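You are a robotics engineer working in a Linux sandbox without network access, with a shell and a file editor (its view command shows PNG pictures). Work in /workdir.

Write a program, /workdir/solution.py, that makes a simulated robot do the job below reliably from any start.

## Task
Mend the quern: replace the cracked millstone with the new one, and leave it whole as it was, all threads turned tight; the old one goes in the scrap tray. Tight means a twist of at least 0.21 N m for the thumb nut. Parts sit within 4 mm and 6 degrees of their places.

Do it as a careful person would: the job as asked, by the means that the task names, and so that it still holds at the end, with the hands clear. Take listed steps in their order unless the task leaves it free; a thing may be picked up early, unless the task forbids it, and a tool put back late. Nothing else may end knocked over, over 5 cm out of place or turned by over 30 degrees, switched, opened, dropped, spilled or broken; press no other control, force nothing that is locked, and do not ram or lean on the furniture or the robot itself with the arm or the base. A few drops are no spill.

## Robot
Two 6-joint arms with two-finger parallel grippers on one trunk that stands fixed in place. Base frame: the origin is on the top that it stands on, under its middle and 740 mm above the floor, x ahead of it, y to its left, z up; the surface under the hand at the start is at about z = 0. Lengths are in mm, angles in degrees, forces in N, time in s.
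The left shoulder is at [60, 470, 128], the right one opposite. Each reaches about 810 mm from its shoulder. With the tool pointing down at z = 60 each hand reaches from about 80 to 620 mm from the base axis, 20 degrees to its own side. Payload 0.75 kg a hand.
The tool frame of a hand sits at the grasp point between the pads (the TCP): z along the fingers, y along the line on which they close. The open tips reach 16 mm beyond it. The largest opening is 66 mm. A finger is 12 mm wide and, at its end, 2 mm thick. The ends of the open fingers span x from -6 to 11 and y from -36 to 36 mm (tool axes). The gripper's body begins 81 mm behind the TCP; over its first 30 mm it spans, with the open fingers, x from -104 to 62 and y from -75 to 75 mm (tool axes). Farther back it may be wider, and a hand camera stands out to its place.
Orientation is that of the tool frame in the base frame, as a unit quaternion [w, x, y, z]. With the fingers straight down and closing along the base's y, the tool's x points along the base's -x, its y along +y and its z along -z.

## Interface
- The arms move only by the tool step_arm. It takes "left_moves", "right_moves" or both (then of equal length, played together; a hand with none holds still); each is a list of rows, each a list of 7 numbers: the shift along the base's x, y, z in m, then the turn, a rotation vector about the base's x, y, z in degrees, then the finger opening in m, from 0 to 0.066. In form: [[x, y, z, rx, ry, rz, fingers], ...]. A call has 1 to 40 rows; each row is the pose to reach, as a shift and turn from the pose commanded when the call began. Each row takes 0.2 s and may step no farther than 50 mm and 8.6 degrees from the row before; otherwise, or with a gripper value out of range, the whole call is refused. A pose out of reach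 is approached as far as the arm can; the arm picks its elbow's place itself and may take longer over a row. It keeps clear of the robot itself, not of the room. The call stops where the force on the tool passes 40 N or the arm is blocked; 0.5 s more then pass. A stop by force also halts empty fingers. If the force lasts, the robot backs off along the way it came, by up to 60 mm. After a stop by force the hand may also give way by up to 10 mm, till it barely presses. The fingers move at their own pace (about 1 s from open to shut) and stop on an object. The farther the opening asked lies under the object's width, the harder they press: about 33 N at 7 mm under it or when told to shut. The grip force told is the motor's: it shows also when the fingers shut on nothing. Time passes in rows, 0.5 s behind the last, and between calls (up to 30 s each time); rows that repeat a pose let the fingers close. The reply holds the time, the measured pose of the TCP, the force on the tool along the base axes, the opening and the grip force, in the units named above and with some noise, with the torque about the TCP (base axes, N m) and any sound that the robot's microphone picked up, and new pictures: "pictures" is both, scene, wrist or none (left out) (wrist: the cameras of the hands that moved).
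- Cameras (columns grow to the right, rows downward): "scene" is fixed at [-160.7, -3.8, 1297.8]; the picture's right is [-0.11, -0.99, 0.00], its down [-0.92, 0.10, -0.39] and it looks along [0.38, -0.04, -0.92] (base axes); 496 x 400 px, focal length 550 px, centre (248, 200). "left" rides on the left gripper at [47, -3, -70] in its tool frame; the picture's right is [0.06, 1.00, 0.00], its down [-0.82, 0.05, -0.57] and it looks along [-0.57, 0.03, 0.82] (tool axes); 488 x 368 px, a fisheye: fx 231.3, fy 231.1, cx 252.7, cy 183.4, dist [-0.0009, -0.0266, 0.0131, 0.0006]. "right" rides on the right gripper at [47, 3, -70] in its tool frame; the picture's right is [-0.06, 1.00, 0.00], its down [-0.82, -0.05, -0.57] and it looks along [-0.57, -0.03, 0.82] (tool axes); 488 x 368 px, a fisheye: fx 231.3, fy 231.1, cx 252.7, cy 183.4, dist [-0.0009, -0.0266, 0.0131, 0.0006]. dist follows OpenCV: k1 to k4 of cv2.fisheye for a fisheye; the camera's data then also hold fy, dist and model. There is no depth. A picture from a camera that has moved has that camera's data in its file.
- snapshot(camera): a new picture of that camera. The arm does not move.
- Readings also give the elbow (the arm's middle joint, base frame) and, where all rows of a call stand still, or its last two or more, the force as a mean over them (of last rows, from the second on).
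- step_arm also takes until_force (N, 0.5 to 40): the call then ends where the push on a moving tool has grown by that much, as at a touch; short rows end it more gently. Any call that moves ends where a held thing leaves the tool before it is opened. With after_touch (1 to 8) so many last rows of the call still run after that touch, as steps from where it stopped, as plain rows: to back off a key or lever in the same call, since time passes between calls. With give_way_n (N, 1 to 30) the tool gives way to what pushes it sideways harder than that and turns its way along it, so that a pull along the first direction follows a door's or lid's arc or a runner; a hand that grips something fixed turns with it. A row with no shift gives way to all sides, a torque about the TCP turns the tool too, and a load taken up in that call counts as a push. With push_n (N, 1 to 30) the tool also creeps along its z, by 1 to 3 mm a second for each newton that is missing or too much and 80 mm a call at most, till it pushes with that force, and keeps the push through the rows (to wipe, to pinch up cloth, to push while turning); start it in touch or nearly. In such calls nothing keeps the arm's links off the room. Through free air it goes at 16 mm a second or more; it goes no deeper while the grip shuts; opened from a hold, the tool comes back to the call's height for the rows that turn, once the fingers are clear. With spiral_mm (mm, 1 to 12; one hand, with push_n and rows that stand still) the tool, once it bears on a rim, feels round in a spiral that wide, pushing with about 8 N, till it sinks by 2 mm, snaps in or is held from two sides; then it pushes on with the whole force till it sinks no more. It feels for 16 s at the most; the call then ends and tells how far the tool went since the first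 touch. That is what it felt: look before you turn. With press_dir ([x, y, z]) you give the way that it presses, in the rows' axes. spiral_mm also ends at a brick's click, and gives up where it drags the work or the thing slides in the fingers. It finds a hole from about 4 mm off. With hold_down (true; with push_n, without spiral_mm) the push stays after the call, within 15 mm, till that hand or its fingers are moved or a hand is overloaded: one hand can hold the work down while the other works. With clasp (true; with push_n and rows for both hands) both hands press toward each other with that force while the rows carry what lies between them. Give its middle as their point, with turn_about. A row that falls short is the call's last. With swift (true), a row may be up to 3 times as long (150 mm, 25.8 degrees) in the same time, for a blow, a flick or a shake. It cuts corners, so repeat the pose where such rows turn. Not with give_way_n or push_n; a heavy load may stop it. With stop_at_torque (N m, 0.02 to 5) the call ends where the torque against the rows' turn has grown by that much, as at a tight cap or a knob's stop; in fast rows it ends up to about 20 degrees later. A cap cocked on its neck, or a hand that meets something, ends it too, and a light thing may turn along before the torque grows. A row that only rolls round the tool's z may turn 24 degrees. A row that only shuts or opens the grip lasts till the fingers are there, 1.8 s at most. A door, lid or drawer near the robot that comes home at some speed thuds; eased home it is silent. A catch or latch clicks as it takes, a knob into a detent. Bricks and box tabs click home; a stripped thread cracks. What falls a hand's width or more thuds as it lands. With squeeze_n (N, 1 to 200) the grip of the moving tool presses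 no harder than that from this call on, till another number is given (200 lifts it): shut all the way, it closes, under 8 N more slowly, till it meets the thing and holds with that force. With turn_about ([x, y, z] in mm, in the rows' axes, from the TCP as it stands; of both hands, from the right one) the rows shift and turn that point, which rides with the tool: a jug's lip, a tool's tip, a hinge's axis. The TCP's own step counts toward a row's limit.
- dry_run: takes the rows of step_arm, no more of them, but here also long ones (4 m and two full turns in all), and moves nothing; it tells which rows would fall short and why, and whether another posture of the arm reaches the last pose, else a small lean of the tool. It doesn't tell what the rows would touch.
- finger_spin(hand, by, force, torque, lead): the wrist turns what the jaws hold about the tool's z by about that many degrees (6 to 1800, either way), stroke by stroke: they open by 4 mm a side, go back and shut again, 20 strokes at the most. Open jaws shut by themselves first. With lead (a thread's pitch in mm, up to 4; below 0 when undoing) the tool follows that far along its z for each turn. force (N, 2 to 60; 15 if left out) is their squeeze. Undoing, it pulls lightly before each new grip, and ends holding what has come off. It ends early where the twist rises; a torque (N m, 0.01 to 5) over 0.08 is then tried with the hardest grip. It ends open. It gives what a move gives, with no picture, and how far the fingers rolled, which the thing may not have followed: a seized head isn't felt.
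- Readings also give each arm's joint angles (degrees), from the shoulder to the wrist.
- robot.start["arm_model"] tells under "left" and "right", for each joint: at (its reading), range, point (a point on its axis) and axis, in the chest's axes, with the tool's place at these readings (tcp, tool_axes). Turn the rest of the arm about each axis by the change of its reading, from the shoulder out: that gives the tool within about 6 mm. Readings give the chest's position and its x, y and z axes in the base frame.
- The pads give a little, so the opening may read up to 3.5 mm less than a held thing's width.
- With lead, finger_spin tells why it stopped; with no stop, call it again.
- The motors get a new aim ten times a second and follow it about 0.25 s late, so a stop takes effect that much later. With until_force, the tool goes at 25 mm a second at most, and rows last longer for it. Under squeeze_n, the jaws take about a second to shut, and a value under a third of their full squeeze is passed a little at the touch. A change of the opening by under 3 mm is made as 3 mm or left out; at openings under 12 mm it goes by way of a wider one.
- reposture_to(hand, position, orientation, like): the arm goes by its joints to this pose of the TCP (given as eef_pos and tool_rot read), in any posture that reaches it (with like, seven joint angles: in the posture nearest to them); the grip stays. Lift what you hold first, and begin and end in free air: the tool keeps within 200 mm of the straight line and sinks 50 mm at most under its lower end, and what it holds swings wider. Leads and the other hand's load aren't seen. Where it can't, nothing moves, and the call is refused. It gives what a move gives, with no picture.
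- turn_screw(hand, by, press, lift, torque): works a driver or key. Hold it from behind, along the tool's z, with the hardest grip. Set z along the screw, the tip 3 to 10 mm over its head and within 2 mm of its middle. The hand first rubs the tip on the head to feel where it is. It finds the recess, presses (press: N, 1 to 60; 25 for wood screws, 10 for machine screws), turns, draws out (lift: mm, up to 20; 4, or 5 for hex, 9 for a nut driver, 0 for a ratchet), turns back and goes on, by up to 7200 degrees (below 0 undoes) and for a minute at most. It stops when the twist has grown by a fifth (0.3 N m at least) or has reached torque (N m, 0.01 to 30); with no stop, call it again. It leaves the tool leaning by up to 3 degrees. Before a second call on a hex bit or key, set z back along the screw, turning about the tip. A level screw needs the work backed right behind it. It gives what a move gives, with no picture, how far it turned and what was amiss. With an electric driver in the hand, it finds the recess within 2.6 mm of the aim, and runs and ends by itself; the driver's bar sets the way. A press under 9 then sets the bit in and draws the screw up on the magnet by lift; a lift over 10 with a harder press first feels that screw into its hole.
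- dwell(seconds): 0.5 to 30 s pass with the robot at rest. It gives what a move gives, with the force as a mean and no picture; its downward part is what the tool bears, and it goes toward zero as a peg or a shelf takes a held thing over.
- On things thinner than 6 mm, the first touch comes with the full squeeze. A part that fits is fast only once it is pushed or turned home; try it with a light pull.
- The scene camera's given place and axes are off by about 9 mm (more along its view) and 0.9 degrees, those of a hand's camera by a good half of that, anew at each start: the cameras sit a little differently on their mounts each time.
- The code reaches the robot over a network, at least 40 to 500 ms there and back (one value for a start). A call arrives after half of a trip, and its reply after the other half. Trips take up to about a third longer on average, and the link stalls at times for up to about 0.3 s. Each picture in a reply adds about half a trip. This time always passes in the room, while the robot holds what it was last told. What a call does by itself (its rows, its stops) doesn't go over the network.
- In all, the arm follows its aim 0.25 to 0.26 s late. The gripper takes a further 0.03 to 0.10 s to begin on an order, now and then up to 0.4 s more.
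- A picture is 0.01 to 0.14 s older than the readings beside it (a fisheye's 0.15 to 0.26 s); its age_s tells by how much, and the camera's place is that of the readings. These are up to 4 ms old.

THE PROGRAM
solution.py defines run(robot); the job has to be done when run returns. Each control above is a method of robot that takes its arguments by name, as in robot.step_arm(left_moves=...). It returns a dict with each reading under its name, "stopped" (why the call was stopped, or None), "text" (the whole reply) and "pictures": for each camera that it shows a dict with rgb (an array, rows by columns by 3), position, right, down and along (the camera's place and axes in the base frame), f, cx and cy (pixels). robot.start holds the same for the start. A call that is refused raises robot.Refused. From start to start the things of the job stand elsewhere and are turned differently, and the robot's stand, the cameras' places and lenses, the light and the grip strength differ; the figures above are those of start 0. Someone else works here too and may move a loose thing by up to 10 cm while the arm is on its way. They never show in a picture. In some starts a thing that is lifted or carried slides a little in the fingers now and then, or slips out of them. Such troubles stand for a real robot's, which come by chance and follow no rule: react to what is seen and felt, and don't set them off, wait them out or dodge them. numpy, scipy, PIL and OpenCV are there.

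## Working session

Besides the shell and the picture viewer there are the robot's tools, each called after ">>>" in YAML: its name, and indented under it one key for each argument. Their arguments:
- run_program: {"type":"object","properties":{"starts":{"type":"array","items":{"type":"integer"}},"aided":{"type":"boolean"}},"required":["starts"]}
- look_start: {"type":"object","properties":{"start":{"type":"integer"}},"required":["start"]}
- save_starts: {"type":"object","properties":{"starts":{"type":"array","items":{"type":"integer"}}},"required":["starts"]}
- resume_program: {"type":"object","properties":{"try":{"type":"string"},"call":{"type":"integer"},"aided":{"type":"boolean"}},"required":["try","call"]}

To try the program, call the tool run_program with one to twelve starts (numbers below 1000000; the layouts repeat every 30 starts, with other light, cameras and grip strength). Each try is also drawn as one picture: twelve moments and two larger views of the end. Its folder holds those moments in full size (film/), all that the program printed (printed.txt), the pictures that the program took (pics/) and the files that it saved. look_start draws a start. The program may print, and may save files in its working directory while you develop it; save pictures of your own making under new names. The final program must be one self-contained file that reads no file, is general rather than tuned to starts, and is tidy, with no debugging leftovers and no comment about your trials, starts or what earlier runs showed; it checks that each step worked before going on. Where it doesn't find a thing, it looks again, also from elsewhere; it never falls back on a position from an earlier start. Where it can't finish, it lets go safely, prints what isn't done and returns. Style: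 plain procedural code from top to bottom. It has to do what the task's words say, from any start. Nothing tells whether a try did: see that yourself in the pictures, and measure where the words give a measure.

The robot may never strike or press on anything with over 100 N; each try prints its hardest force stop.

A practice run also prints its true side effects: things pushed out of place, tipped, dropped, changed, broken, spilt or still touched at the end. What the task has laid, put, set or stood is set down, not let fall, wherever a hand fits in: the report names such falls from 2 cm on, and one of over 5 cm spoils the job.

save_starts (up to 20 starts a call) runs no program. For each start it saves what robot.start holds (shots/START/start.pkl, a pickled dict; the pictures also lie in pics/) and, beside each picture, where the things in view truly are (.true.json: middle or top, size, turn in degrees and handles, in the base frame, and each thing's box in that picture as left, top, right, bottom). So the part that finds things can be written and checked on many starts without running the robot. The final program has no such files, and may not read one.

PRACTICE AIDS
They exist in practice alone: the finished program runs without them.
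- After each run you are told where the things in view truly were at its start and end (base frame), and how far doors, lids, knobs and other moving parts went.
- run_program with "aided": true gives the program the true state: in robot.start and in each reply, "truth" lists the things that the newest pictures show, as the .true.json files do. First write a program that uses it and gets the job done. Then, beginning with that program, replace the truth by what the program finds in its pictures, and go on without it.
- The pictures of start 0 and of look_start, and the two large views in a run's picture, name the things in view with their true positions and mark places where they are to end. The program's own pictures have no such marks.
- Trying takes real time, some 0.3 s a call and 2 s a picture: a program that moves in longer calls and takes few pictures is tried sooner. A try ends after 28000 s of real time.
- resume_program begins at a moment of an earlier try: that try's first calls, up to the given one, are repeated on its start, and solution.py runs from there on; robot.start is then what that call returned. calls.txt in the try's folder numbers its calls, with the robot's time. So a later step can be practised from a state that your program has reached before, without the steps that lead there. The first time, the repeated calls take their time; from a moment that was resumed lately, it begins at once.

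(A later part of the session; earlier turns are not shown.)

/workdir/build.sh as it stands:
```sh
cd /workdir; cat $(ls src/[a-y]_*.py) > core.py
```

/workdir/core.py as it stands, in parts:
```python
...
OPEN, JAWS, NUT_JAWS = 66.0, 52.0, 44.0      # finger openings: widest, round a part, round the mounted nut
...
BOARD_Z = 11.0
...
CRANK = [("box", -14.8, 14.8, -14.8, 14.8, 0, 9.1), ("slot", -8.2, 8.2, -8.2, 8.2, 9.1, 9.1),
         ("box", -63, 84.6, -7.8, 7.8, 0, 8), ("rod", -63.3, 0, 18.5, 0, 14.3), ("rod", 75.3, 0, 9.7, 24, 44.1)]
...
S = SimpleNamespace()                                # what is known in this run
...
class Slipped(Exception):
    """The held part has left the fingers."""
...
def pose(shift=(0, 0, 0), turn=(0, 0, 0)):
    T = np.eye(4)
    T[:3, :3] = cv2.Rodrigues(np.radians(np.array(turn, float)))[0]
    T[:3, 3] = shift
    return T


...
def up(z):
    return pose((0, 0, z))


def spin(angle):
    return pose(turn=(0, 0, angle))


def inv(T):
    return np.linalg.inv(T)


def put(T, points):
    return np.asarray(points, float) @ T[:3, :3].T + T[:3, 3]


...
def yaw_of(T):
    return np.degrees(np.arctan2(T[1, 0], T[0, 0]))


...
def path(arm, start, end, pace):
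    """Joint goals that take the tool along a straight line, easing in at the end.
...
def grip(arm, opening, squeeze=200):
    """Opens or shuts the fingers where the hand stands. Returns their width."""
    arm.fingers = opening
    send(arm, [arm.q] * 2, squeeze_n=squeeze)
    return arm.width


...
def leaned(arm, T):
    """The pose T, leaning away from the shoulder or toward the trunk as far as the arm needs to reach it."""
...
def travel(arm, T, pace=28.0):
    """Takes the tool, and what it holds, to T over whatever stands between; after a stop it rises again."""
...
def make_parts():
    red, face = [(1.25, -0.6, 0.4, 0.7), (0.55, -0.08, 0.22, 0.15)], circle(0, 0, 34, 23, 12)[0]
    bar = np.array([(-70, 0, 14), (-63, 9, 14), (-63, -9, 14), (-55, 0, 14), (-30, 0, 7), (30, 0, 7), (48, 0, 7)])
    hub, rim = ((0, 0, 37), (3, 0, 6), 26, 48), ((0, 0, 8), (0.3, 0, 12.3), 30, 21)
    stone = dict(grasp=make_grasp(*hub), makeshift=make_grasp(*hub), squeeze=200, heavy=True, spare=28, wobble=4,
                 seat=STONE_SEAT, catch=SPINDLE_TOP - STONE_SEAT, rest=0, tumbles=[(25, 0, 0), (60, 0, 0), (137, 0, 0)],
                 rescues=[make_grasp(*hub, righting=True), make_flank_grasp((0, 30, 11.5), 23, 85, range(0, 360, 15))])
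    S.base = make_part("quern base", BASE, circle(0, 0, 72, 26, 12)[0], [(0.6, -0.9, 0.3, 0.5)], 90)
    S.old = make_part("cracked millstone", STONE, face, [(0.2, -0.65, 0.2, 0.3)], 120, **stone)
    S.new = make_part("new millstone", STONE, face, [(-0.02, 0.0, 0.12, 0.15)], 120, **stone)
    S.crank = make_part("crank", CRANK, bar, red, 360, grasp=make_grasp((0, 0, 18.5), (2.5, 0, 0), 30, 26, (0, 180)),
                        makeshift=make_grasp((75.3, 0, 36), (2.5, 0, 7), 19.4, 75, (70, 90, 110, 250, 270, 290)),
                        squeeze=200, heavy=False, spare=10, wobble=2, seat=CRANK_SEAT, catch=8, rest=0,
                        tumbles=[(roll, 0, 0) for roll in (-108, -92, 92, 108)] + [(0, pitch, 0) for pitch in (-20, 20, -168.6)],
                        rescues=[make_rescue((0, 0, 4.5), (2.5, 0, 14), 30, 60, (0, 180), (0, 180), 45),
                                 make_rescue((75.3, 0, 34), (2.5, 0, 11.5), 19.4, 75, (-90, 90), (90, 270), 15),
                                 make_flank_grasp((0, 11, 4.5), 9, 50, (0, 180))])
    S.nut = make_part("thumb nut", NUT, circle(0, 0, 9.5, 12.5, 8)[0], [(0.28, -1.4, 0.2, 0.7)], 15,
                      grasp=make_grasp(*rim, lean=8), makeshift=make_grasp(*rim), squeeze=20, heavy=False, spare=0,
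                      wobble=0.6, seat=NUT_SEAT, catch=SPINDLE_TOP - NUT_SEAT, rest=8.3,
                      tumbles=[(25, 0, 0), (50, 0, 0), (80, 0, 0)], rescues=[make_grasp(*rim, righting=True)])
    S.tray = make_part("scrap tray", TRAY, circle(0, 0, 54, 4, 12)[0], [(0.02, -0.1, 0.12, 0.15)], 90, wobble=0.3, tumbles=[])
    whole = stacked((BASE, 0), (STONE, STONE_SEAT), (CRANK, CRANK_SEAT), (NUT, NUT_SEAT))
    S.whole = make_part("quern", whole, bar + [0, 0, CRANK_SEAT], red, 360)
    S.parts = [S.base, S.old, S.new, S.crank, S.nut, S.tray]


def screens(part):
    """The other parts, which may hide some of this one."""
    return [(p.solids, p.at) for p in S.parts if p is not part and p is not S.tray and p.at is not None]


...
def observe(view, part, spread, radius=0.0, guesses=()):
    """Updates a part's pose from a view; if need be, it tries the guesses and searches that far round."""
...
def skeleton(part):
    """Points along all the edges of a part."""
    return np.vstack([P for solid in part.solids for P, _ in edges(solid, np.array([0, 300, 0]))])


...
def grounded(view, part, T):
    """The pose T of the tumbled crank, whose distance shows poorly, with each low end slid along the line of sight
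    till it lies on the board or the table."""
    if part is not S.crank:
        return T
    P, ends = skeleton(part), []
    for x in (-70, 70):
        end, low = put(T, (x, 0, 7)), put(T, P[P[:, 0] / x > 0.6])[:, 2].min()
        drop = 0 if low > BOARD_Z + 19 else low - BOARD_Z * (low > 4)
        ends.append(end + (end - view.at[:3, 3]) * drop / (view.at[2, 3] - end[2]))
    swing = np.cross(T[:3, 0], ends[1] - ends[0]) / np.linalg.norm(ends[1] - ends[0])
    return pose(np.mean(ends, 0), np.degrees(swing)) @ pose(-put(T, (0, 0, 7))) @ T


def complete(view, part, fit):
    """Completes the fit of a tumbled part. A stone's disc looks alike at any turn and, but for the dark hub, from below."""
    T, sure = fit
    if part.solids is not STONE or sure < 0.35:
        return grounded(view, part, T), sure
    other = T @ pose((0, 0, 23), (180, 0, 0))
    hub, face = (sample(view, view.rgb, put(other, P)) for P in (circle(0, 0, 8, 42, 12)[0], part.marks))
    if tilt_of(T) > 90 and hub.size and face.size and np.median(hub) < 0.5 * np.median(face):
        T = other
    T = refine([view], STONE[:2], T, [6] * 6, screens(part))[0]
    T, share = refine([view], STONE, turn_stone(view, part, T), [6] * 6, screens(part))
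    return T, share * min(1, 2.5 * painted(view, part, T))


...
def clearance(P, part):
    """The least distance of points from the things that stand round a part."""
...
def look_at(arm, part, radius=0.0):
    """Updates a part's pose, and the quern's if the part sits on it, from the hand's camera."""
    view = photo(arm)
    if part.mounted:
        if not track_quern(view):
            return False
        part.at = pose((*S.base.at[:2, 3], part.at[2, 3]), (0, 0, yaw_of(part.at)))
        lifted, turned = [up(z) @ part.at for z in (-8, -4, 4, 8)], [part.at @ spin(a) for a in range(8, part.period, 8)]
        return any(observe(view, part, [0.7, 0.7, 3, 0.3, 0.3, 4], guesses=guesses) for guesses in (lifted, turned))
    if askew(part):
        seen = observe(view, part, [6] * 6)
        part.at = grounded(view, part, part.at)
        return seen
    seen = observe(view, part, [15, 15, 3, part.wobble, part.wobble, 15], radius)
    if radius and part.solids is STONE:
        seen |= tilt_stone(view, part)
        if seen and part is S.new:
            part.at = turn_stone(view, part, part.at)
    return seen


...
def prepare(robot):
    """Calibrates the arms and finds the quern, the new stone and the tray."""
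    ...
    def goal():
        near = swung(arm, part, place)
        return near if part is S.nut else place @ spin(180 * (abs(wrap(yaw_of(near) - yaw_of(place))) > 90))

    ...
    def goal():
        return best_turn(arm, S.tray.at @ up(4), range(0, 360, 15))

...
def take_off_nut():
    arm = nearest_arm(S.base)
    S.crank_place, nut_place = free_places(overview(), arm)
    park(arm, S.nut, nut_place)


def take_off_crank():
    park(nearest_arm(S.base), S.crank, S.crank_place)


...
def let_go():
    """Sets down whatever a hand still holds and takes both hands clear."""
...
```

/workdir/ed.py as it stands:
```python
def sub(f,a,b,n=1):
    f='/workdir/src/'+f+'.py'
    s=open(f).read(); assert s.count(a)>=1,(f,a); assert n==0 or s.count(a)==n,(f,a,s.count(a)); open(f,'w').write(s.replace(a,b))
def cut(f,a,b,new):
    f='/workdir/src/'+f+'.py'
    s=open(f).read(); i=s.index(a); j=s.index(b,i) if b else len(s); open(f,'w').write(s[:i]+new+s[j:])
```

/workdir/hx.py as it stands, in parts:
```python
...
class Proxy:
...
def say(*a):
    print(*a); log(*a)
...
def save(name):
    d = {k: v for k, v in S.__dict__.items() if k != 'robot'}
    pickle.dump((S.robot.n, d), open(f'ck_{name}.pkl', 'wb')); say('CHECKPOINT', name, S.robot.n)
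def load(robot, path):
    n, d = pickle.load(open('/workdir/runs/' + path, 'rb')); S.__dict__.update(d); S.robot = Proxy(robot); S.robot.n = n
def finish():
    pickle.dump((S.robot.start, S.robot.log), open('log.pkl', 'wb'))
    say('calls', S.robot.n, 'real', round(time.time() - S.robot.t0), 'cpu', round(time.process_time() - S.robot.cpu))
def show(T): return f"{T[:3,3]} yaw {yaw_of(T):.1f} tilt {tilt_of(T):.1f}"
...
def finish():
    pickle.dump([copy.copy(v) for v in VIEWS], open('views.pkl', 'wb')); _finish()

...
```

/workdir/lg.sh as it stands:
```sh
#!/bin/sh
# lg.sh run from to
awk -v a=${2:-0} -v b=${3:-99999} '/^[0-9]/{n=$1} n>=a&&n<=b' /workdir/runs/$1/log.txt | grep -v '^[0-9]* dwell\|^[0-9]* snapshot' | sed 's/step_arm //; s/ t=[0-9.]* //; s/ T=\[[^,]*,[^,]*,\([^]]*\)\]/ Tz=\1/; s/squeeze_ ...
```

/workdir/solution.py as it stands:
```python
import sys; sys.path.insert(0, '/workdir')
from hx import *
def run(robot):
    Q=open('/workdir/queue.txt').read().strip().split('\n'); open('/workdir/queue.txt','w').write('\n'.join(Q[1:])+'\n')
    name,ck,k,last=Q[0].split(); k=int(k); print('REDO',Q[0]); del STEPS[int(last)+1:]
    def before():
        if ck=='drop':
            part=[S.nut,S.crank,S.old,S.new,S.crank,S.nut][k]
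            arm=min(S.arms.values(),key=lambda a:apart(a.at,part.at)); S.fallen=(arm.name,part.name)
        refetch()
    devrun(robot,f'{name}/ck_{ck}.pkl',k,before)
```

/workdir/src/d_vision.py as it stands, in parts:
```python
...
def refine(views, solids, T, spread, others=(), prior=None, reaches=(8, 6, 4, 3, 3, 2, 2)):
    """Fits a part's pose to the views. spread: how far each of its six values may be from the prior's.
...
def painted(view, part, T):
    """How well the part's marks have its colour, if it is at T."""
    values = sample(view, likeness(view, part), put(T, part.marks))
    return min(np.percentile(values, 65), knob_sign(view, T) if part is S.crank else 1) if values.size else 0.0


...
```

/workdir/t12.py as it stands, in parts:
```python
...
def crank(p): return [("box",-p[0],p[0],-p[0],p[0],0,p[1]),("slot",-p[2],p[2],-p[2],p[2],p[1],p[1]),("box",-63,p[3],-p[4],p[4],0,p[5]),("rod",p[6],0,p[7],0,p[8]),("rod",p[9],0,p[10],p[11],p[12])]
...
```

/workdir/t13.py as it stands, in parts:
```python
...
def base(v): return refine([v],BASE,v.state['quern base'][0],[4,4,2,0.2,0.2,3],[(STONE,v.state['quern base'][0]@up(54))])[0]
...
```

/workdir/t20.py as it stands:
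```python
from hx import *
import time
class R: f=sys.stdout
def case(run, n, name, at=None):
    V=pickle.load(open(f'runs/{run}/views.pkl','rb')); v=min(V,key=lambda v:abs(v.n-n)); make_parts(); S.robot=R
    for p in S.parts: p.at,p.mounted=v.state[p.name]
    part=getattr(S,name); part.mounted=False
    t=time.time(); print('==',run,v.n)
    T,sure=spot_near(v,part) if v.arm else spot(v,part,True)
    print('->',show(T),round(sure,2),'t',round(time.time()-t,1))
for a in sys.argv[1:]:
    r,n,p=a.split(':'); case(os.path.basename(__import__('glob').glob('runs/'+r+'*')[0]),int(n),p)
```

View /workdir/v/a.png

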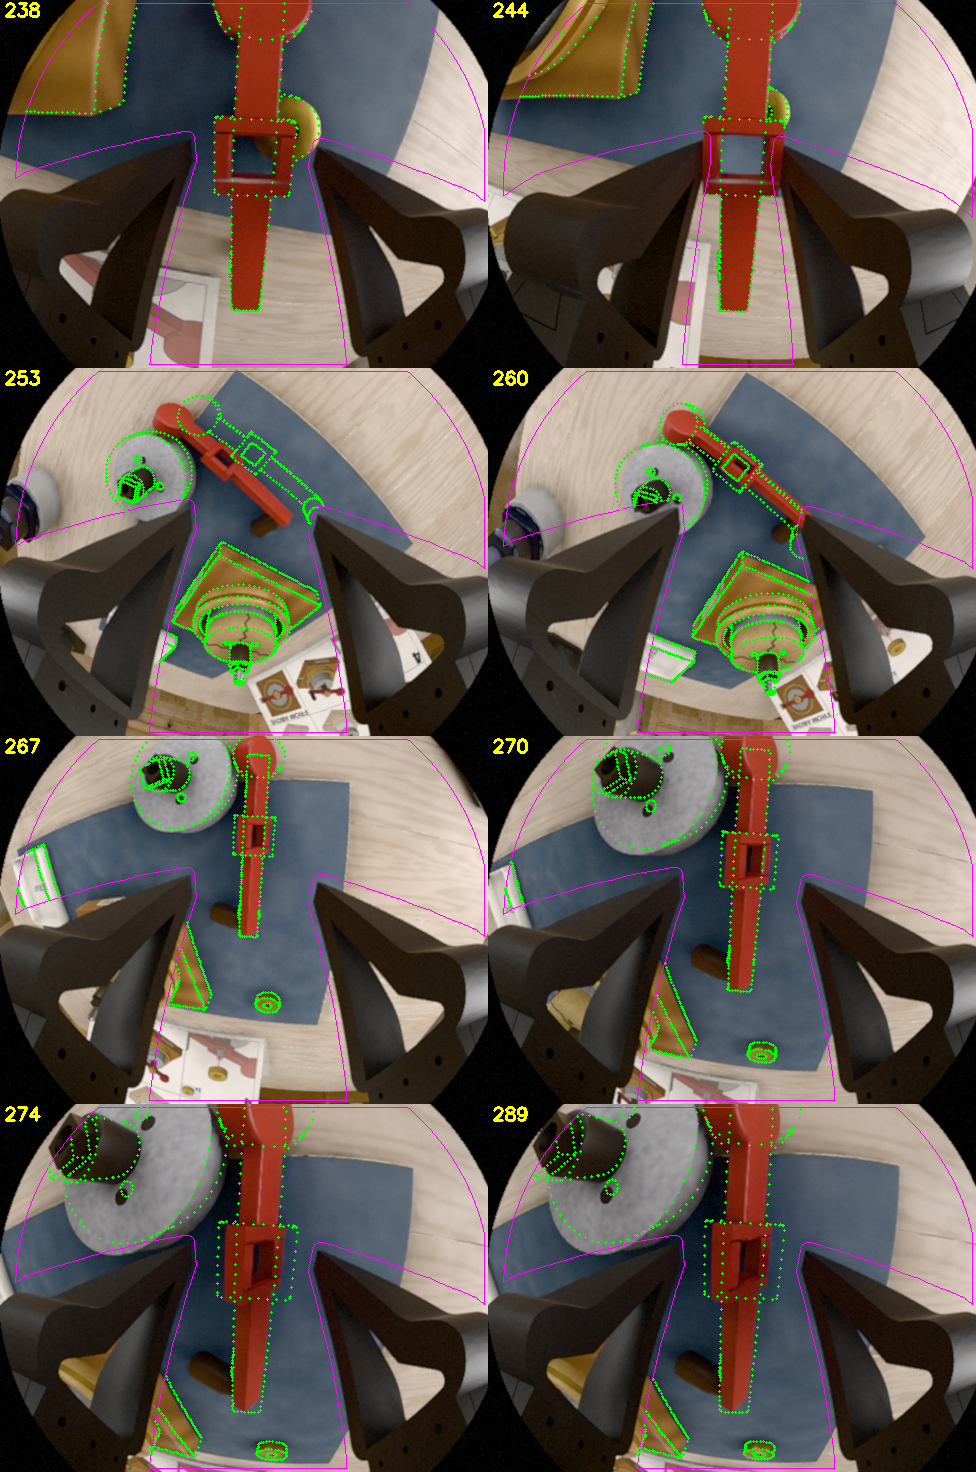

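```bash
cd /workdir; export OMP_NUM_THREADS=1; cat > p2.py <<'E'
from ed import *
sub('f_parts','tumbles=[(roll, 0, 0) for roll in (-108, -92, 92, 108)] + [(0, pitch, 0) for pitch in (-20, 20, -168.6)],',
 'tumbles=[(-105, 0, 0), (105, 0, 0), (0, -20, 0), (0, 20, 0), (0, -168.6, 0)],')
cut('f_parts','def complete(','    other = T @','''def roll_crank(view, T, angles):
    """The best fit of the tumbled crank among those rolled from T by these angles about its length."""
    fits = []
    for angle in angles:
        guess = grounded(view, S.crank, T @ pose((0, 0, 4), (angle, 0, 0)) @ up(-4))
        guess, share = refine([view], CRANK, guess, [4] * 6, screens(S.crank))
        fits.append((grounded(view, S.crank, guess), share * min(1, 2.5 * painted(view, S.crank, guess))))
    return max(fits, key=lambda fit: fit[1])


def complete(view, part, fit):
    """Completes the fit of a tumbled part. The crank's bar looks alike at any roll; so does a stone's disc
    at any turn and, but for the dark hub, from below."""
    T, sure = fit
    if sure < 0.3 or part is S.nut:
        return fit
    if part is S.crank:
        return roll_crank(view, T, range(-60, 61, 12))
''')
sub('g_hands','''        seen = observe(view, part, [6] * 6)
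        part.at = grounded(view, part, part.at)
''','''        seen = observe(view, part, [6] * 6, guesses=[part.at @ pose(turn=(a, 0, 0)) for a in (-24, -12, 12, 24)])
        part.at = grounded(view, part, part.at)
''')
E
python3 p2.py; sh build.sh; python3 t20.py 093_start124:253:crank 093_start124:257:crank 093_start124:260:crank 092_start124:224:crank 092_start109:380:crank 092_start109:482:crank
```

```text
== 093_start124 253
    likeliest [('0.00', '[217.7 198.4   4.1] yaw -4.1 tilt 6.3'), ('0.00', '[218.6 192.1  27. ] yaw 3.6 tilt 103.6'), ('0.81', '[218.8 208.   30.9] yaw -4.5 tilt 118.4'), ('0.48', '[221.2 202.4  13.2] yaw -5.5 tilt 30.0'), ('0.40', '[217.3 208.1  31.1] yaw -9.1 tilt 34.5'), ('0.79', '[218.8 208.   31. ] yaw -4.5 tilt 118.5')]
-> [218.8 208.   30.9] yaw -4.5 tilt 118.4 0.81 t 13.0
== 093_start124 257
    likeliest [('0.00', '[214.8 204.2  11. ] yaw -3.4 tilt 0.0'), ('0.00', '[214.4 192.1  33.5] yaw 0.8 tilt 95.3'), ('0.66', '[214.8 207.6  38.1] yaw -4.0 tilt 123.8'), ('0.68', '[214.6 206.3  37.6] yaw -3.5 tilt 30.0'), ('0.00', '[204.  204.8  39.2] yaw -3.4 tilt 22.5'), ('0.66', '[215.6 207.8  31.8] yaw -4.2 tilt 121.3')]
-> [214.6 206.3  37.6] yaw -3.5 tilt 30.0 0.68 t 17.6
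== 093_start124 260
    likeliest [('0.23', '[216.6 199.3   9.1] yaw -17.1 tilt 3.2'), ('0.00', '[218.7 190.1  30.9] yaw 1.6 tilt 103.1'), ('0.74', '[218.3 207.7  31.1] yaw -4.5 tilt 118.8'), ('0.32', '[219.3 204.8  31.5] yaw -2.8 tilt 14.9'), ('0.29', '[210.7 204.7  41.9] yaw -16.1 tilt 23.0'), ('0.73', '[218.4 207.4  30.4] yaw -4.3 tilt 116.6')]
-> [218.3 207.7  31.1] yaw -4.5 tilt 118.8 0.74 t 17.6
== 092_start124 224
    quern seen 0.85 [359.2  48.6  10.8] yaw -84.7 tilt 0.0
    likeliest [('0.00', '[433.9 201.8  20.2] yaw 13.9 tilt 4.2'), ('0.51', '[441.3 211.1  32.9] yaw -166.0 tilt 107.4'), ('0.51', '[446.  197.2  24.4] yaw -167.1 tilt 80.1'), ('0.00', '[432.  198.1  37.8] yaw 11.7 tilt 17.3'), ('0.00', '[420.8 195.2  38.7] yaw 19.0 tilt 22.2'), ('0.84', '[428.4 196.7  41.9] yaw 11.8 tilt 163.3')]
-> [428.4 196.7  41.9] yaw 11.8 tilt 163.3 0.84 t 37.5
== 092_start109 380
    likeliest [('0.44', '[ 355.4 -158.3    8.2] yaw 0.1 tilt 1.5'), ('0.00', '[ 365.3 -156.7   23.9] yaw 176.1 tilt 99.4'), ('0.66', '[ 358.5 -157.9   29.9] yaw 0.1 tilt 99.8'), ('0.24', '[ 360.1 -161.4   37. ] yaw -1.6 tilt 18.6'), ('0.25', '[ 357.9 -165.4   41.6] yaw -176.4 tilt 13.4'), ('0.44', '[ 365.5 -167.8   41.4] yaw -178.2 tilt 167.5')]
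-> [ 358.5 -157.9   29.9] yaw 0.1 tilt 99.8 0.66 t 11.6
== 092_start109 482
    quern seen 0.91 [344.2 -28.9  11.3] yaw -70.0 tilt 0.0
    likeliest [('0.00', '[436.5  10.   10.9] yaw -77.2 tilt 2.0'), ('0.42', '[452.7   9.5  29.1] yaw 118.9 tilt 97.4'), ('0.50', '[448.    6.2  32.1] yaw -75.9 tilt 118.6'), ('0.50', '[437.1  -2.9  26.4] yaw 119.7 tilt 30.6'), ('0.55', '[443.5   3.8  19.5] yaw 109.8 tilt 37.0'), ('0.56', '[433.   -0.4  37.4] yaw 113.3 tilt 149.0')]
-> [433.   -0.4  37.4] yaw 113.3 tilt 149.0 0.56 t 38.4
```

```bash
cd /workdir; export OMP_NUM_THREADS=1; cat > p2.py <<'E'
from ed import *
sub('f_parts','tumbles=[(-105, 0, 0), (105, 0, 0), (0, -20, 0), (0, 20, 0), (0, -168.6, 0)],',
 'tumbles=[(roll, 0, 0) for roll in (-116, -92, 92, 116)] + [(0, pitch, 0) for pitch in (-20, 20, -168.6)],')
sub('f_parts','''    """The pose T of the tumbled crank, whose distance shows poorly, with each low end slid along the line of sight
    till it lies on the board or the table."""''','''    """The pose T of the tumbled crank, whose distance shows poorly, with each end slid along the line of sight
    till it lies on the board or the table, unless something else holds it up."""''')
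sub('f_parts','''    P, ends = skeleton(part), []
    for x in (-70, 70):''','''    P, ends = skeleton(part), []
    propped = clearance(put(T, P), part) < 12
    for x in (-70, 70):''')
sub('f_parts','drop = 0 if low > BOARD_Z + 19 else','drop = 0 if propped and low > BOARD_Z + 19 else')
sub('f_parts','''def roll_crank(view, T, angles):
    """The best fit of the tumbled crank among those rolled from T by these angles about its length."""
    fits = []
    for angle in angles:''','''def roll_crank(view, T):
    """The best fit of the tumbled crank among those rolled from T about its length."""
    fits = []
    for angle in range(-48, 49, 12):''')
sub('f_parts','roll_crank(view, T, range(-60, 61, 12))','roll_crank(view, T)')
E
python3 p2.py; sh build.sh; python3 t20.py 093_start124:257:crank 092_start109:482:crank 091_start108:408:crank 091_start108:412:crank 092_start102:257:crank; printf '092_start124 fall219 1 1\n092_start109 fall477 4 4\n' > queue.txt
```

```text
== 093_start124 257
    likeliest [('0.00', '[214.8 204.2  11. ] yaw -3.4 tilt 0.0'), ('0.56', '[217.6 212.6  30.3] yaw 176.6 tilt 100.6'), ('0.58', '[218.1 212.4  29.5] yaw 176.3 tilt 98.7'), ('0.56', '[215.8 215.2  25.2] yaw -0.0 tilt 89.5'), ('0.67', '[215.1 207.6  36.4] yaw -3.5 tilt 117.7'), ('0.68', '[214.6 206.3  37.6] yaw -3.5 tilt 30.0'), ('0.00', '[204.  204.8  39.2] yaw -3.4 tilt 22.5'), ('0.66', '[213.4 204.3  41.2] yaw -4.3 tilt 168.5')]
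-> [214.6 206.3  37.6] yaw -3.5 tilt 30.0 0.68 t 24.5
== 092_start109 482
    quern seen 0.91 [344.2 -28.9  11.3] yaw -70.0 tilt 0.0
    likeliest [('0.00', '[436.5  10.   10.9] yaw -77.2 tilt 2.0'), ('0.00', '[450.7   4.4  30.1] yaw 120.0 tilt 119.3'), ('0.43', '[452.9   9.7  28.1] yaw 118.6 tilt 95.4'), ('0.69', '[434.3   1.7  25.8] yaw 108.9 tilt 90.9'), ('0.51', '[449.    6.8  29.6] yaw -74.8 tilt 111.4'), ('0.50', '[437.1  -2.9  26.4] yaw 119.7 tilt 30.6'), ('0.55', '[443.5   3.8  19.5] yaw 109.8 tilt 37.0'), ('0.56', '[433.   -0.4  37.4] yaw 113.3 tilt 149.0')]
-> [434.3   1.7  25.8] yaw 108.9 tilt 90.9 0.69 t 49.9
== 091_start108 408
    likeliest [('0.75', '[317.9 197.9  11.8] yaw -14.8 tilt 0.6'), ('0.40', '[331.1 190.   32.5] yaw -15.1 tilt 105.4'), ('0.42', '[330.5 194.8  25.3] yaw -13.4 tilt 100.1'), ('0.47', '[320.4 205.7  13.5] yaw -15.8 tilt 80.0'), ('0.50', '[317.6 203.   37.4] yaw -13.4 tilt 144.1'), ('0.67', '[319.8 197.1  12.7] yaw -14.6 tilt 5.5'), ('0.23', '[320.4 199.1  15.5] yaw 164.8 tilt 19.5'), ('0.47', '[324.2 199.3  30.4] yaw 162.2 tilt 166.9')]
-> [317.9 197.9  11.8] yaw -14.8 tilt 0.6 0.75 t 26.5
== 091_start108 412
    likeliest [('0.77', '[317.7 197.1  10. ] yaw -15.1 tilt 0.6'), ('0.45', '[333.8 191.7  35.1] yaw -14.7 tilt 111.8'), ('0.36', '[333.1 193.4  22.9] yaw -16.6 tilt 60.6'), ('0.37', '[321.8 209.2  18.1] yaw -17.1 tilt 58.9'), ('0.39', '[302.5 200.   34.6] yaw 164.3 tilt 112.1'), ('0.21', '[318.6 209.3  37.3] yaw -1.4 tilt 19.8'), ('0.30', '[308.4 204.   41.6] yaw -14.2 tilt 16.0'), ('0.41', '[327.  204.2  40.9] yaw -13.3 tilt 134.5')]
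-> [317.7 197.1  10. ] yaw -15.1 tilt 0.6 0.77 t 37.3
== 092_start102 257
    likeliest [('0.72', '[ 395.7 -104.2   13.9] yaw 35.1 tilt 7.9'), ('0.26', '[ 401.2 -114.6   34.7] yaw 28.9 tilt 121.9'), ('0.21', '[ 403.1 -117.3   31. ] yaw 31.0 tilt 91.6'), ('0.00', '[ 388.4 -121.    24.6] yaw -148.0 tilt 87.4'), ('0.21', '[ 394.6 -100.4   43.4] yaw 43.2 tilt 115.4'), ('0.71', '[ 394.8 -104.6   11.4] yaw 35.6 tilt 1.6'), ('0.32', '[ 396.9 -100.7   16.5] yaw -146.8 tilt 48.5'), ('0.00', '[ 406.4 -105.3   45.8] yaw 33.1 tilt 164.2')]
-> [ 395.7 -104.2   13.9] yaw 35.1 tilt 7.9 0.72 t 23.7
```

>>> resume_program:
  try: "092_start124"
  call: 219

```text
start 124: the program ran to its end; ended at 448 s after 44 calls; force stops 0; side effects: none; picture: runs/094_start124/film.png
truly, at the start (base frame, mm): quern base middle [360.0, 40.0, 75.0], turned -85.0 degrees; millstone middle [164.0, 147.0, 39.0], turned -139.0 degrees; quern crank middle [360.0, 47.0, 140.0], turned -85.0 degrees; thumb nut middle [359.0, 49.0, 130.0], turned -85.0 degrees; cracked millstone middle [359.0, 49.0, 94.0], turned -85.0 degrees; scrap top [265.0, -178.0, 15.0], turned -89.0 degrees; scrap tray middle [265.0, -178.0, 22.0], turned -89.0 degrees; quern board middle [331.0, 16.0, 6.0], turned -89.0 degrees; quern leaflet middle [654.0, 7.0, 133.0], turned -86.0 degrees
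truly, at the end (base frame, mm): quern base middle [360.0, 40.0, 75.0], turned -84.0 degrees; millstone middle [164.0, 147.0, 38.0], turned -139.0 degrees; quern crank middle [291.0, 222.0, 36.0], turned -15.0 degrees; thumb nut middle [421.0, 215.0, 18.0], turned -154.0 degrees; cracked millstone middle [359.0, 50.0, 94.0], turned -84.0 degrees; scrap top [265.0, -178.0, 15.0], turned -89.0 degrees; scrap tray middle [265.0, -178.0, 22.0], turned -89.0 degrees
REDO 092_start124 fall219 1 1
CHECKPOINT 2 259
mended
calls 263 real 158 cpu 57
```

```bash
cd /workdir; export OMP_NUM_THREADS=1; sh lg.sh 094_start124 0 999 200 | head -150
```

```text
220 l rows=2 at=[295.3 217.3 184.4] tilt=[-0.4 -0.7] j7=31.3 F=[-0.4, 0.0, 1.1] Tz= 0.0 w=52.4/0.0 # heard: thud
221 l rows=3 at=[291.1 224.5 226.6] tilt=[-1.6 -1.8] j7=31.5 F=[-0.2, -0.9, -2.2] Tz= -0.01 w=52.4/0.0
222 l rows=15 at=[295.4 110.4 164. ] tilt=[-0.6 0.3] j7=2.1 F=[-2.0, 3.1, -0.9] Tz= -0.01 w=52.4/0.1
 quern seen 0.70 [359.3 47.8 10.7] yaw -84.4 tilt 0.0
 likeliest [('0.65', '[292.1 217.7 11.5] yaw -14.6 tilt 1.3'), ('0.24', '[355.3 191.8 30.3] yaw -2.0 tilt 121.8'), ('0.00', '[360.3 191.8 40.2] yaw -0.8 tilt 89.0'), ('0.40', '[290.1 210.1 18.4] yaw 1
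 fetched crank [292.1 217.7 11.5] yaw -14.6 tilt 1.3 False
225 l rows=9 at=[344.7 193.8 219.3] tilt=[ 0.6 -1.3] j7=29.4 F=[3.1, -4.5, 0.6] Tz= -0.01 w=52.4/0.0
226 l rows=9 at=[313.3 190. 130.7] tilt=[ 1.1 -0.7] j7=33.8 F=[1.2, -0.4, 1.8] Tz= 0.03 w=52.4/0.1
 crank seen 0.72 [292.6 218. 11.3] yaw -14.4 tilt 1.0 change [ 0.4 0.2 -0.1 -0.5 0.5 0.1]
229 l rows=7 at=[306.2 211.4 36.7] tilt=[1.7 1.4] j7=31.1 F=[0.8, -0.4, 2.8] Tz= -0.04 w=52.4/0.0
 crank seen 0.76 [292.9 217.4 10.9] yaw -14.7 tilt 1.3 change [ 0.3 -0.5 -0.4 -0.9 0.7 -0.2]
232 l rows=3 at=[298.3 215.5 28.1] tilt=[1. 2.5] j7=29.5 F=[2.9, -3.3, -0.1] Tz= -0.01 w=52.4/0.1
233 l rows=2 at=[297.3 215.4 31.4] tilt=[-0.3 1.2] j7=29.5 F=[2.7, -3.9, -1.3] Tz= -0.05 w=52.4/0.2
234 l rows=2 at=[296.5 216.2 30.5] tilt=[-0.3 1.1] j7=30.1 F=[2.2, -2.9, -0.8] Tz= 0.0 w=52.4/0.1
235 l rows=2 at=[295.4 217.6 26.5] tilt=[-0. 1.5] j7=29.9 F=[-1.6, 0.8, 6.7] Tz= 0.02 w=52.4/0.1
236 l rows=2 at=[294.4 218.1 29.7] tilt=[0.1 1.5] j7=30.1 F=[1.3, -1.6, -0.6] Tz= -0.02 w=52.4/0.1
237 l rows=2 at=[294.6 217.9 30.1] tilt=[-0.1 1.4] j7=30.1 F=[1.9, -1.4, -1.0] Tz= 0.0 w=52.4/0.0
 crank seen 0.66 [292.4 217.8 11.1] yaw -14.5 tilt 1.1 change [-0.4 0.4 0.3 0.2 -0.2 0.2]
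240 l rows=2 at=[295.4 217.1 30.4] tilt=[-0.3 1.2] j7=30.0 F=[2.7, -2.6, -0.2] Tz= -0.03 w=29.4/33.0
241 l rows=3 at=[292.9 219.5 42. ] tilt=[-0.2 1.4] j7=30.0 F=[0.4, -0.1, -4.5] Tz= -0.02 w=29.4/33.0
242 l rows=4 at=[293.9 218.2 63.1] tilt=[-0.7 1.1] j7=30.1 F=[0.6, -1.0, -5.0] Tz= 0.01 w=29.4/32.7
 crank seen 0.72 [291.9 218.3 43.4] yaw -14.5 tilt 0.5 change [ 0.8 -0.3 -0.8 -0. -0.5 -0. ]
245 l rows=2 at=[292.8 220.4 108. ] tilt=[-1.2 0. ] j7=30.1 F=[1.0, -0.5, -3.7] Tz= 0.0 w=29.4/33.4
 crank seen 0.75 [291.2 220.3 88.1] yaw -15.4 tilt 1.5 change [ 0. -0. -0.4 -0.3 -0.2 -0.1]
248 l rows=5 at=[298.1 215.9 94.3] tilt=[-1.2 -0.7] j7=30.7 F=[0.5, -0.1, -0.1] Tz= -0.01 w=29.4/32.9
249 l rows=5 at=[295.5 219.1 69.1] tilt=[-0.2 0.4] j7=30.5 F=[0.0, -0.5, 0.3] Tz= 0.02 w=29.4/32.8
250 l rows=5 at=[294. 220.7 38.6] tilt=[0.6 1.2] j7=30.4 F=[0.0, -0.6, 0.6] Tz= 0.06 w=29.4/33.2
251 l rows=2 at=[292.9 219.9 32.2] tilt=[0.1 1.3] j7=29.6 F=[-0.2, -1.2, 1.0] Tz= -0.02 w=29.4/33.0
252 l rows=2 at=[293.6 219.6 27.3] tilt=[0.2 0.9] j7=30.0 F=[-6.0, 7.7, 28.6] Tz= 0.01 w=29.7/32.8
253 l rows=2 at=[293.8 219.6 27.1] tilt=[0.2 0.9] j7=30.0 F=[-5.3, 6.6, 28.7] Tz= 0.01 w=29.4/33.3
 crank seen 0.67 [291.2 220. 9.4] yaw -15.1 tilt 0.1 change [-0.4 -0. 2.8 -0.4 -0.2 0.2]
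256 l rows=2 at=[293.9 219.5 27. ] tilt=[0.2 0.9] j7=30.0 F=[0.8, -1.6, -0.5] Tz= 0.03 w=52.4/0.0
257 l rows=4 at=[289.6 223.2 72.6] tilt=[1.1 1.7] j7=30.2 F=[-0.3, 0.6, -2.4] Tz= 0.03 w=52.4/0.1
 crank seen 0.68 [290.5 220.1 10.8] yaw -15.2 tilt 0.7 change [-0.7 0.1 1.5 -0.3 0.7 -0.1]
 CHECKPOINT 2 259
 mended
260 l rows=2 at=[290. 222.9 73.7] tilt=[1. 1.6] j7=30.3 F=[-0.7, 0.3, -3.3] Tz= -0.02 w=52.4/0.1
261 l rows=7 at=[279.7 234.2 226.4] tilt=[1. 1.7] j7=30.1 F=[1.0, -1.2, -2.1] Tz= -0.01 w=52.4/0.1
262 l rows=10 at=[349.5 506.3 303.3] tilt=[-1.5 -2.6] j7=-16.2 F=[-2.9, -1.2, -3.1] Tz= 0.03 w=52.4/0.0
263 r rows=2 at=[ 285.3 -435.7 260. ] tilt=[ 3.1 -0.7] j7=0.0 F=[0.0, 1.1, -1.9] Tz= 0.03 w=52.0/0.0
 calls 263 real 158 cpu 57
```

```bash
cd /workdir; cat > tumble.py <<'E'
import sys; sys.path.insert(0, '/workdir')
from hx import *
import traceback
def run(robot):
    t0=time.time(); rng=np.random.default_rng(int(abs(robot.start['left_eef_pos'][0])*1000)); armed=[False]; _sd=core.set_down
    def set_down(arm, goal):
        if armed[0] and arm.load is S.crank and arm.load.grasp is not S.crank.makeshift:
            armed[0]=False
            d=goal[:2,3]-S.base.at[:2,3]; d/=np.linalg.norm(d); a=rng.uniform(-35,35); d=spin(a)[:2,:2]@d
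            at=pose((*(S.base.at[:2,3]+d*rng.uniform(45,100)),165),(0,0,yaw_of(S.crank.at)))@pose(turn=(rng.uniform(-25,25),0,0))
            travel(arm, leaned(arm, at@inv(arm.held))); say('DROP at',show(S.crank.at),'real',round(time.time()-t0))
            arm.load=None; grip(arm,JAWS); raise Slipped('crank')
        return _sd(arm,goal)
    core.set_down=set_down
    try:
        prepare(Proxy(robot)); take_off_nut(); save('1')
        for k in range(6):
            if time.time()-t0>1350: break
            armed[0]=True; take_off_crank(); say('PARKED',k,show(S.crank.at),'real',round(time.time()-t0))
        let_go()
    except Exception: say(traceback.format_exc()[-900:])
    finally: finish()
E
cp tumble.py solution.py
```

```text
(no output)
```

>>> run_program:
  starts: [120,121,122,123,125]

```text
start 120: the program ran to its end; ended at 34 s after 11 calls; force stops 0; side effects: none; picture: runs/095_start120/film.png
truly, at the start (base frame, mm): quern base middle [317.0, -12.0, 75.0], turned -48.0 degrees; millstone middle [303.0, 202.0, 40.0], turned 93.0 degrees; quern crank middle [312.0, -6.0, 140.0], turned -48.0 degrees; thumb nut middle [311.0, -5.0, 130.0], turned -48.0 degrees; cracked millstone middle [311.0, -5.0, 94.0], turned -48.0 degrees; scrap top [244.0, -213.0, 15.0], turned -88.0 degrees; scrap tray middle [244.0, -213.0, 22.0], turned -88.0 degrees; quern board middle [308.0, -18.0, 6.0], turned -88.0 degrees; quern leaflet middle [645.0, -22.0, 133.0], turned -77.0 degrees
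truly, at the end (base frame, mm): quern base middle [317.0, -12.0, 75.0], turned -48.0 degrees; millstone middle [303.0, 202.0, 40.0], turned 93.0 degrees; quern crank middle [312.0, -6.0, 140.0], turned -48.0 degrees; thumb nut middle [311.0, -5.0, 130.0], turned -48.0 degrees; cracked millstone middle [311.0, -5.0, 94.0], turned -48.0 degrees; scrap top [244.0, -213.0, 15.0], turned -88.0 degrees; scrap tray middle [244.0, -213.0, 22.0], turned -88.0 degrees
Traceback (most recent call last):
  File "solution.py", line 16, in run
    prepare(Proxy(robot)); take_off_nut(); save('1')
    ~~~~~~~^^^^^^^^^^^^^^
  File "/workdir/core.py", line 1615, in prepare
    calibrate()
    ~~~~~~~~~^^
  File "/workdir/core.py", line 789, in calibrate
    S.base.at, overview = find_quern()
                          ~~~~~~~~~~^^
  File "/workdir/core.py", line 783, in find_quern
    raise Stuck("the quern was not found")
core.Stuck: the quern was not found

calls 11 real 59 cpu 24

start 121: the program ran to its end; ended at 343 s after 182 calls; force stops 0; side effects: none; picture: runs/095_start121/film.png
truly, at the start (base frame, mm): quern base middle [320.0, 42.0, 75.0], turned -73.0 degrees; millstone middle [151.0, 163.0, 40.0], turned 151.0 degrees; quern crank middle [318.0, 49.0, 140.0], turned -73.0 degrees; thumb nut middle [317.0, 52.0, 130.0], turned -73.0 degrees; cracked millstone middle [317.0, 52.0, 94.0], turned -73.0 degrees; scrap top [209.0, -151.0, 15.0], turned -94.0 degrees; scrap tray middle [209.0, -151.0, 22.0], turned -94.0 degrees; quern board middle [293.0, 36.0, 6.0], turned -94.0 degrees; quern leaflet middle [655.0, 30.0, 133.0], turned -87.0 degrees
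truly, at the end (base frame, mm): quern base middle [320.0, 43.0, 75.0], turned -73.0 degrees; millstone middle [151.0, 163.0, 40.0], turned 151.0 degrees; quern crank middle [318.0, 50.0, 140.0], turned -73.0 degrees; thumb nut middle [311.0, 48.0, 138.0], turned -21.0 degrees; cracked millstone middle [317.0, 52.0, 94.0], turned -73.0 degrees; scrap top [209.0, -151.0, 15.0], turned -94.0 degrees; quern board middle [293.0, 36.0, 6.0], turned -94.0 degrees; scrap tray middle [209.0, -151.0, 22.0], turned -94.0 degrees; quern leaflet middle [655.0, 30.0, 133.0], turned -87.0 degrees
The thumb nut slipped out of the fingers; looking for it.
CHECKPOINT fall176 176
Traceback (most recent call last):
  File "solution.py", line 16, in run
    prepare(Proxy(robot)); take_off_nut(); save('1')
                           ~~~~~~~~~~~~^^
  File "/workdir/core.py", line 1780, in take_off_nut
    park(arm, S.nut, nut_place)
    ~~~~^^^^^^^^^^^^^^^^^^^^^^^
  File "/workdir/core.py", line 1751, in park
    shift(arm, part, goal, deliver)
    ~~~~~^^^^^^^^^^^^^^^^^^^^^^^^^^
  File "/workdir/core.py", line 1718, in shift
    set_right(part)
    ~~~~~~~~~^^^^^^
  File "/workdir/core.py", line 1677, in set_right
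    raise Stuck(f"the {part.name} cannot be taken from where it lies")
core.Stuck: the thumb nut cannot be taken from where it lies

calls 182 real 595 cpu 40

start 122: the program ran to its end; ended at 615 s after 362 calls; force stops 0; side effects: none; picture: runs/095_start122/film.png
truly, at the start (base frame, mm): quern base middle [306.0, 53.0, 75.0], turned -107.0 degrees; millstone middle [319.0, 292.0, 40.0], turned -125.0 degrees; quern crank middle [308.0, 60.0, 140.0], turned -107.0 degrees; thumb nut middle [309.0, 62.0, 130.0], turned -107.0 degrees; cracked millstone middle [309.0, 62.0, 94.0], turned -107.0 degrees; scrap top [251.0, -140.0, 15.0], turned -94.0 degrees; scrap tray middle [251.0, -140.0, 22.0], turned -94.0 degrees; quern board middle [335.0, 47.0, 6.0], turned -94.0 degrees; quern leaflet middle [631.0, -14.0, 133.0], turned -90.0 degrees
truly, at the end (base frame, mm): quern base middle [305.0, 55.0, 75.0], turned -108.0 degrees; millstone middle [319.0, 292.0, 40.0], turned -125.0 degrees; quern crank middle [297.0, 211.0, 26.0], turned 2.0 degrees; thumb nut middle [255.0, 231.0, 18.0], turned -122.0 degrees; cracked millstone middle [307.0, 65.0, 94.0], turned -108.0 degrees; scrap top [251.0, -140.0, 15.0], turned -94.0 degrees; quern board middle [335.0, 48.0, 6.0], turned -94.0 degrees; quern leaflet middle [631.0, -14.0, 133.0], turned -90.0 degrees; scrap tray middle [251.0, -140.0, 22.0], turned -94.0 degrees
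CHECKPOINT 1 177
DROP at [361.1 142.  167.1] yaw -107.4 tilt 14.0 real 620
The crank slipped out of the fingers; looking for it.
CHECKPOINT fall199 199
CHECKPOINT fall236 236
PARKED 0 [383.5 219.8  10.5] yaw 14.6 tilt 0.9 real 907
DROP at [307.1 142.6 166.3] yaw 14.6 tilt 20.9 real 941
The crank slipped out of the fingers; looking for it.
CHECKPOINT fall294 294
Traceback (most recent call last):
  File "solution.py", line 19, in run
    armed[0]=True; take_off_crank(); say('PARKED',k,show(S.crank.at),'real',round(time.time()-t0))
                   ~~~~~~~~~~~~~~^^
  File "/workdir/core.py", line 1784, in take_off_crank
    park(nearest_arm(S.base), S.crank, S.crank_place)
    ~~~~^^^^^^^^^^^^^^^^^^^^^^^^^^^^^^^^^^^^^^^^^^^^^
  File "/workdir/core.py", line 1751, in park
    shift(arm, part, goal, deliver)
    ~~~~~^^^^^^^^^^^^^^^^^^^^^^^^^^
  File "/workdir/core.py", line 1718, in shift
    set_right(part)
    ~~~~~~~~~^^^^^^
  File "/workdir/core.py", line 1682, in set_right
    if pick(arm, part, lambda: part.at):
       ~~~~^^^^^^^^^^^^^^^^^^^^^^^^^^^^
  File "/workdir/core.py", line 1344, in pick
    raise Stuck(f"the {part.name} could not be gripped")
core.Stuck: the crank could not be gripped

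calls 362 real 1096 cpu 144

start 123: the program ran to its end; ended at 554 s after 355 calls; force stops 0; side effects: none; picture: runs/095_start123/film.png
truly, at the start (base frame, mm): quern base middle [300.0, 34.0, 75.0], turned -96.0 degrees; millstone middle [317.0, 202.0, 40.0], turned 141.0 degrees; quern crank middle [300.0, 41.0, 140.0], turned -96.0 degrees; thumb nut middle [301.0, 43.0, 130.0], turned -96.0 degrees; cracked millstone middle [301.0, 43.0, 94.0], turned -96.0 degrees; scrap top [250.0, -147.0, 15.0], turned -94.0 degrees; scrap tray middle [250.0, -147.0, 22.0], turned -94.0 degrees; quern board middle [334.0, 41.0, 6.0], turned -94.0 degrees; quern leaflet middle [651.0, -42.0, 133.0], turned -92.0 degrees
truly, at the end (base frame, mm): quern base middle [300.0, 33.0, 75.0], turned -96.0 degrees; millstone middle [318.0, 202.0, 40.0], turned 141.0 degrees; quern crank middle [506.0, 46.0, 25.0], turned -100.0 degrees; thumb nut middle [242.0, 269.0, 18.0], turned -178.0 degrees; cracked millstone middle [301.0, 43.0, 94.0], turned -96.0 degrees; scrap top [250.0, -147.0, 15.0], turned -94.0 degrees; quern leaflet middle [651.0, -42.0, 133.0], turned -92.0 degrees; quern board middle [334.0, 40.0, 6.0], turned -94.0 degrees; scrap tray middle [250.0, -147.0, 22.0], turned -94.0 degrees
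CHECKPOINT 1 187
DROP at [355.9  54.2 167.1] yaw -96.6 tilt 7.1 real 639
The crank slipped out of the fingers; looking for it.
CHECKPOINT fall209 209
Traceback (most recent call last):
  File "solution.py", line 19, in run
    armed[0]=True; take_off_crank(); say('PARKED',k,show(S.crank.at),'real',round(time.time()-t0))
                   ~~~~~~~~~~~~~~^^
  File "/workdir/core.py", line 1784, in take_off_crank
    park(nearest_arm(S.base), S.crank, S.crank_place)
    ~~~~^^^^^^^^^^^^^^^^^^^^^^^^^^^^^^^^^^^^^^^^^^^^^
  File "/workdir/core.py", line 1751, in park
    shift(arm, part, goal, deliver)
    ~~~~~^^^^^^^^^^^^^^^^^^^^^^^^^^
  File "/workdir/core.py", line 1716, in shift
    if not pick(arm, part, place):
           ~~~~^^^^^^^^^^^^^^^^^^
  File "/workdir/core.py", line 1344, in pick
    raise Stuck(f"the {part.name} could not be gripped")
core.Stuck: the crank could not be gripped

calls 355 real 1043 cpu 88

start 125: the program ran to its end; ended at 776 s after 460 calls; force stops 0; side effects: none; picture: runs/095_start125/film.png
truly, at the start (base frame, mm): quern base middle [355.0, -53.0, 75.0], turned -75.0 degrees; millstone middle [177.0, 177.0, 40.0], turned 9.0 degrees; quern crank middle [354.0, -46.0, 140.0], turned -75.0 degrees; thumb nut middle [353.0, -44.0, 130.0], turned -75.0 degrees; cracked millstone middle [353.0, -44.0, 94.0], turned -75.0 degrees; scrap top [268.0, -263.0, 15.0], turned -88.0 degrees; scrap tray middle [268.0, -263.0, 22.0], turned -88.0 degrees; quern board middle [330.0, -67.0, 6.0], turned -88.0 degrees; quern leaflet middle [666.0, 65.0, 133.0], turned -91.0 degrees
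truly, at the end (base frame, mm): quern base middle [352.0, -52.0, 75.0], turned -73.0 degrees; millstone middle [177.0, 177.0, 40.0], turned 9.0 degrees; quern crank middle [293.0, 146.0, 36.0], turned 9.0 degrees; thumb nut middle [230.0, -150.0, 18.0], turned -143.0 degrees; cracked millstone middle [349.0, -44.0, 94.0], turned -73.0 degrees; scrap top [264.0, -271.0, 15.0], turned -91.0 degrees; quern board middle [330.0, -67.0, 6.0], turned -88.0 degrees; scrap tray middle [264.0, -271.0, 22.0], turned -91.0 degrees; quern leaflet middle [666.0, 65.0, 133.0], turned -91.0 degrees
CHECKPOINT 1 214
DROP at [403.7 -96.1 165.4] yaw -71.9 tilt 14.0 real 624
The crank slipped out of the fingers; looking for it.
CHECKPOINT fall235 235
PARKED 0 [ 420.3 -231.8    9.9] yaw 59.8 tilt 0.5 real 868
DROP at [ 375.  -109.   164.8] yaw 59.9 tilt 8.9 real 908
The crank slipped out of the fingers; looking for it.
CHECKPOINT fall334 334
CHECKPOINT fall445 445
^^^^^^^^^^^^^^^^^^^^^^^^^^^^^^^^^^^^^^^^^^^^^
  File "/workdir/core.py", line 1751, in park
    shift(arm, part, goal, deliver)
    ~~~~~^^^^^^^^^^^^^^^^^^^^^^^^^^
  File "/workdir/core.py", line 1720, in shift
    rearrange(arm, part, place())
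    ~~~~~~~~~^^^^^^^^^^^^^^^^^^^^
  File "/workdir/core.py", line 1706, in rearrange
    park(nearest_arm(part), part, free_places(overview(), arm)[part is S.nut])
    ~~~~^^^^^^^^^^^^^^^^^^^^^^^^^^^^^^^^^^^^^^^^^^^^^^^^^^^^^^^^^^^^^^^^^^^^^^
  File "/workdir/core.py", line 1751, in park
    shift(arm, part, goal, deliver)
    ~~~~~^^^^^^^^^^^^^^^^^^^^^^^^^^
  File "/workdir/core.py", line 1720, in shift
    rearrange(arm, part, place())
    ~~~~~~~~~^^^^^^^^^^^^^^^^^^^^
  File "/workdir/core.py", line 1700, in rearrange
    raise Stuck(f"the {part.name} cannot be taken from where it lies")
core.Stuck: the crank cannot be taken from where it lies

calls 460 real 1271 cpu 214
```

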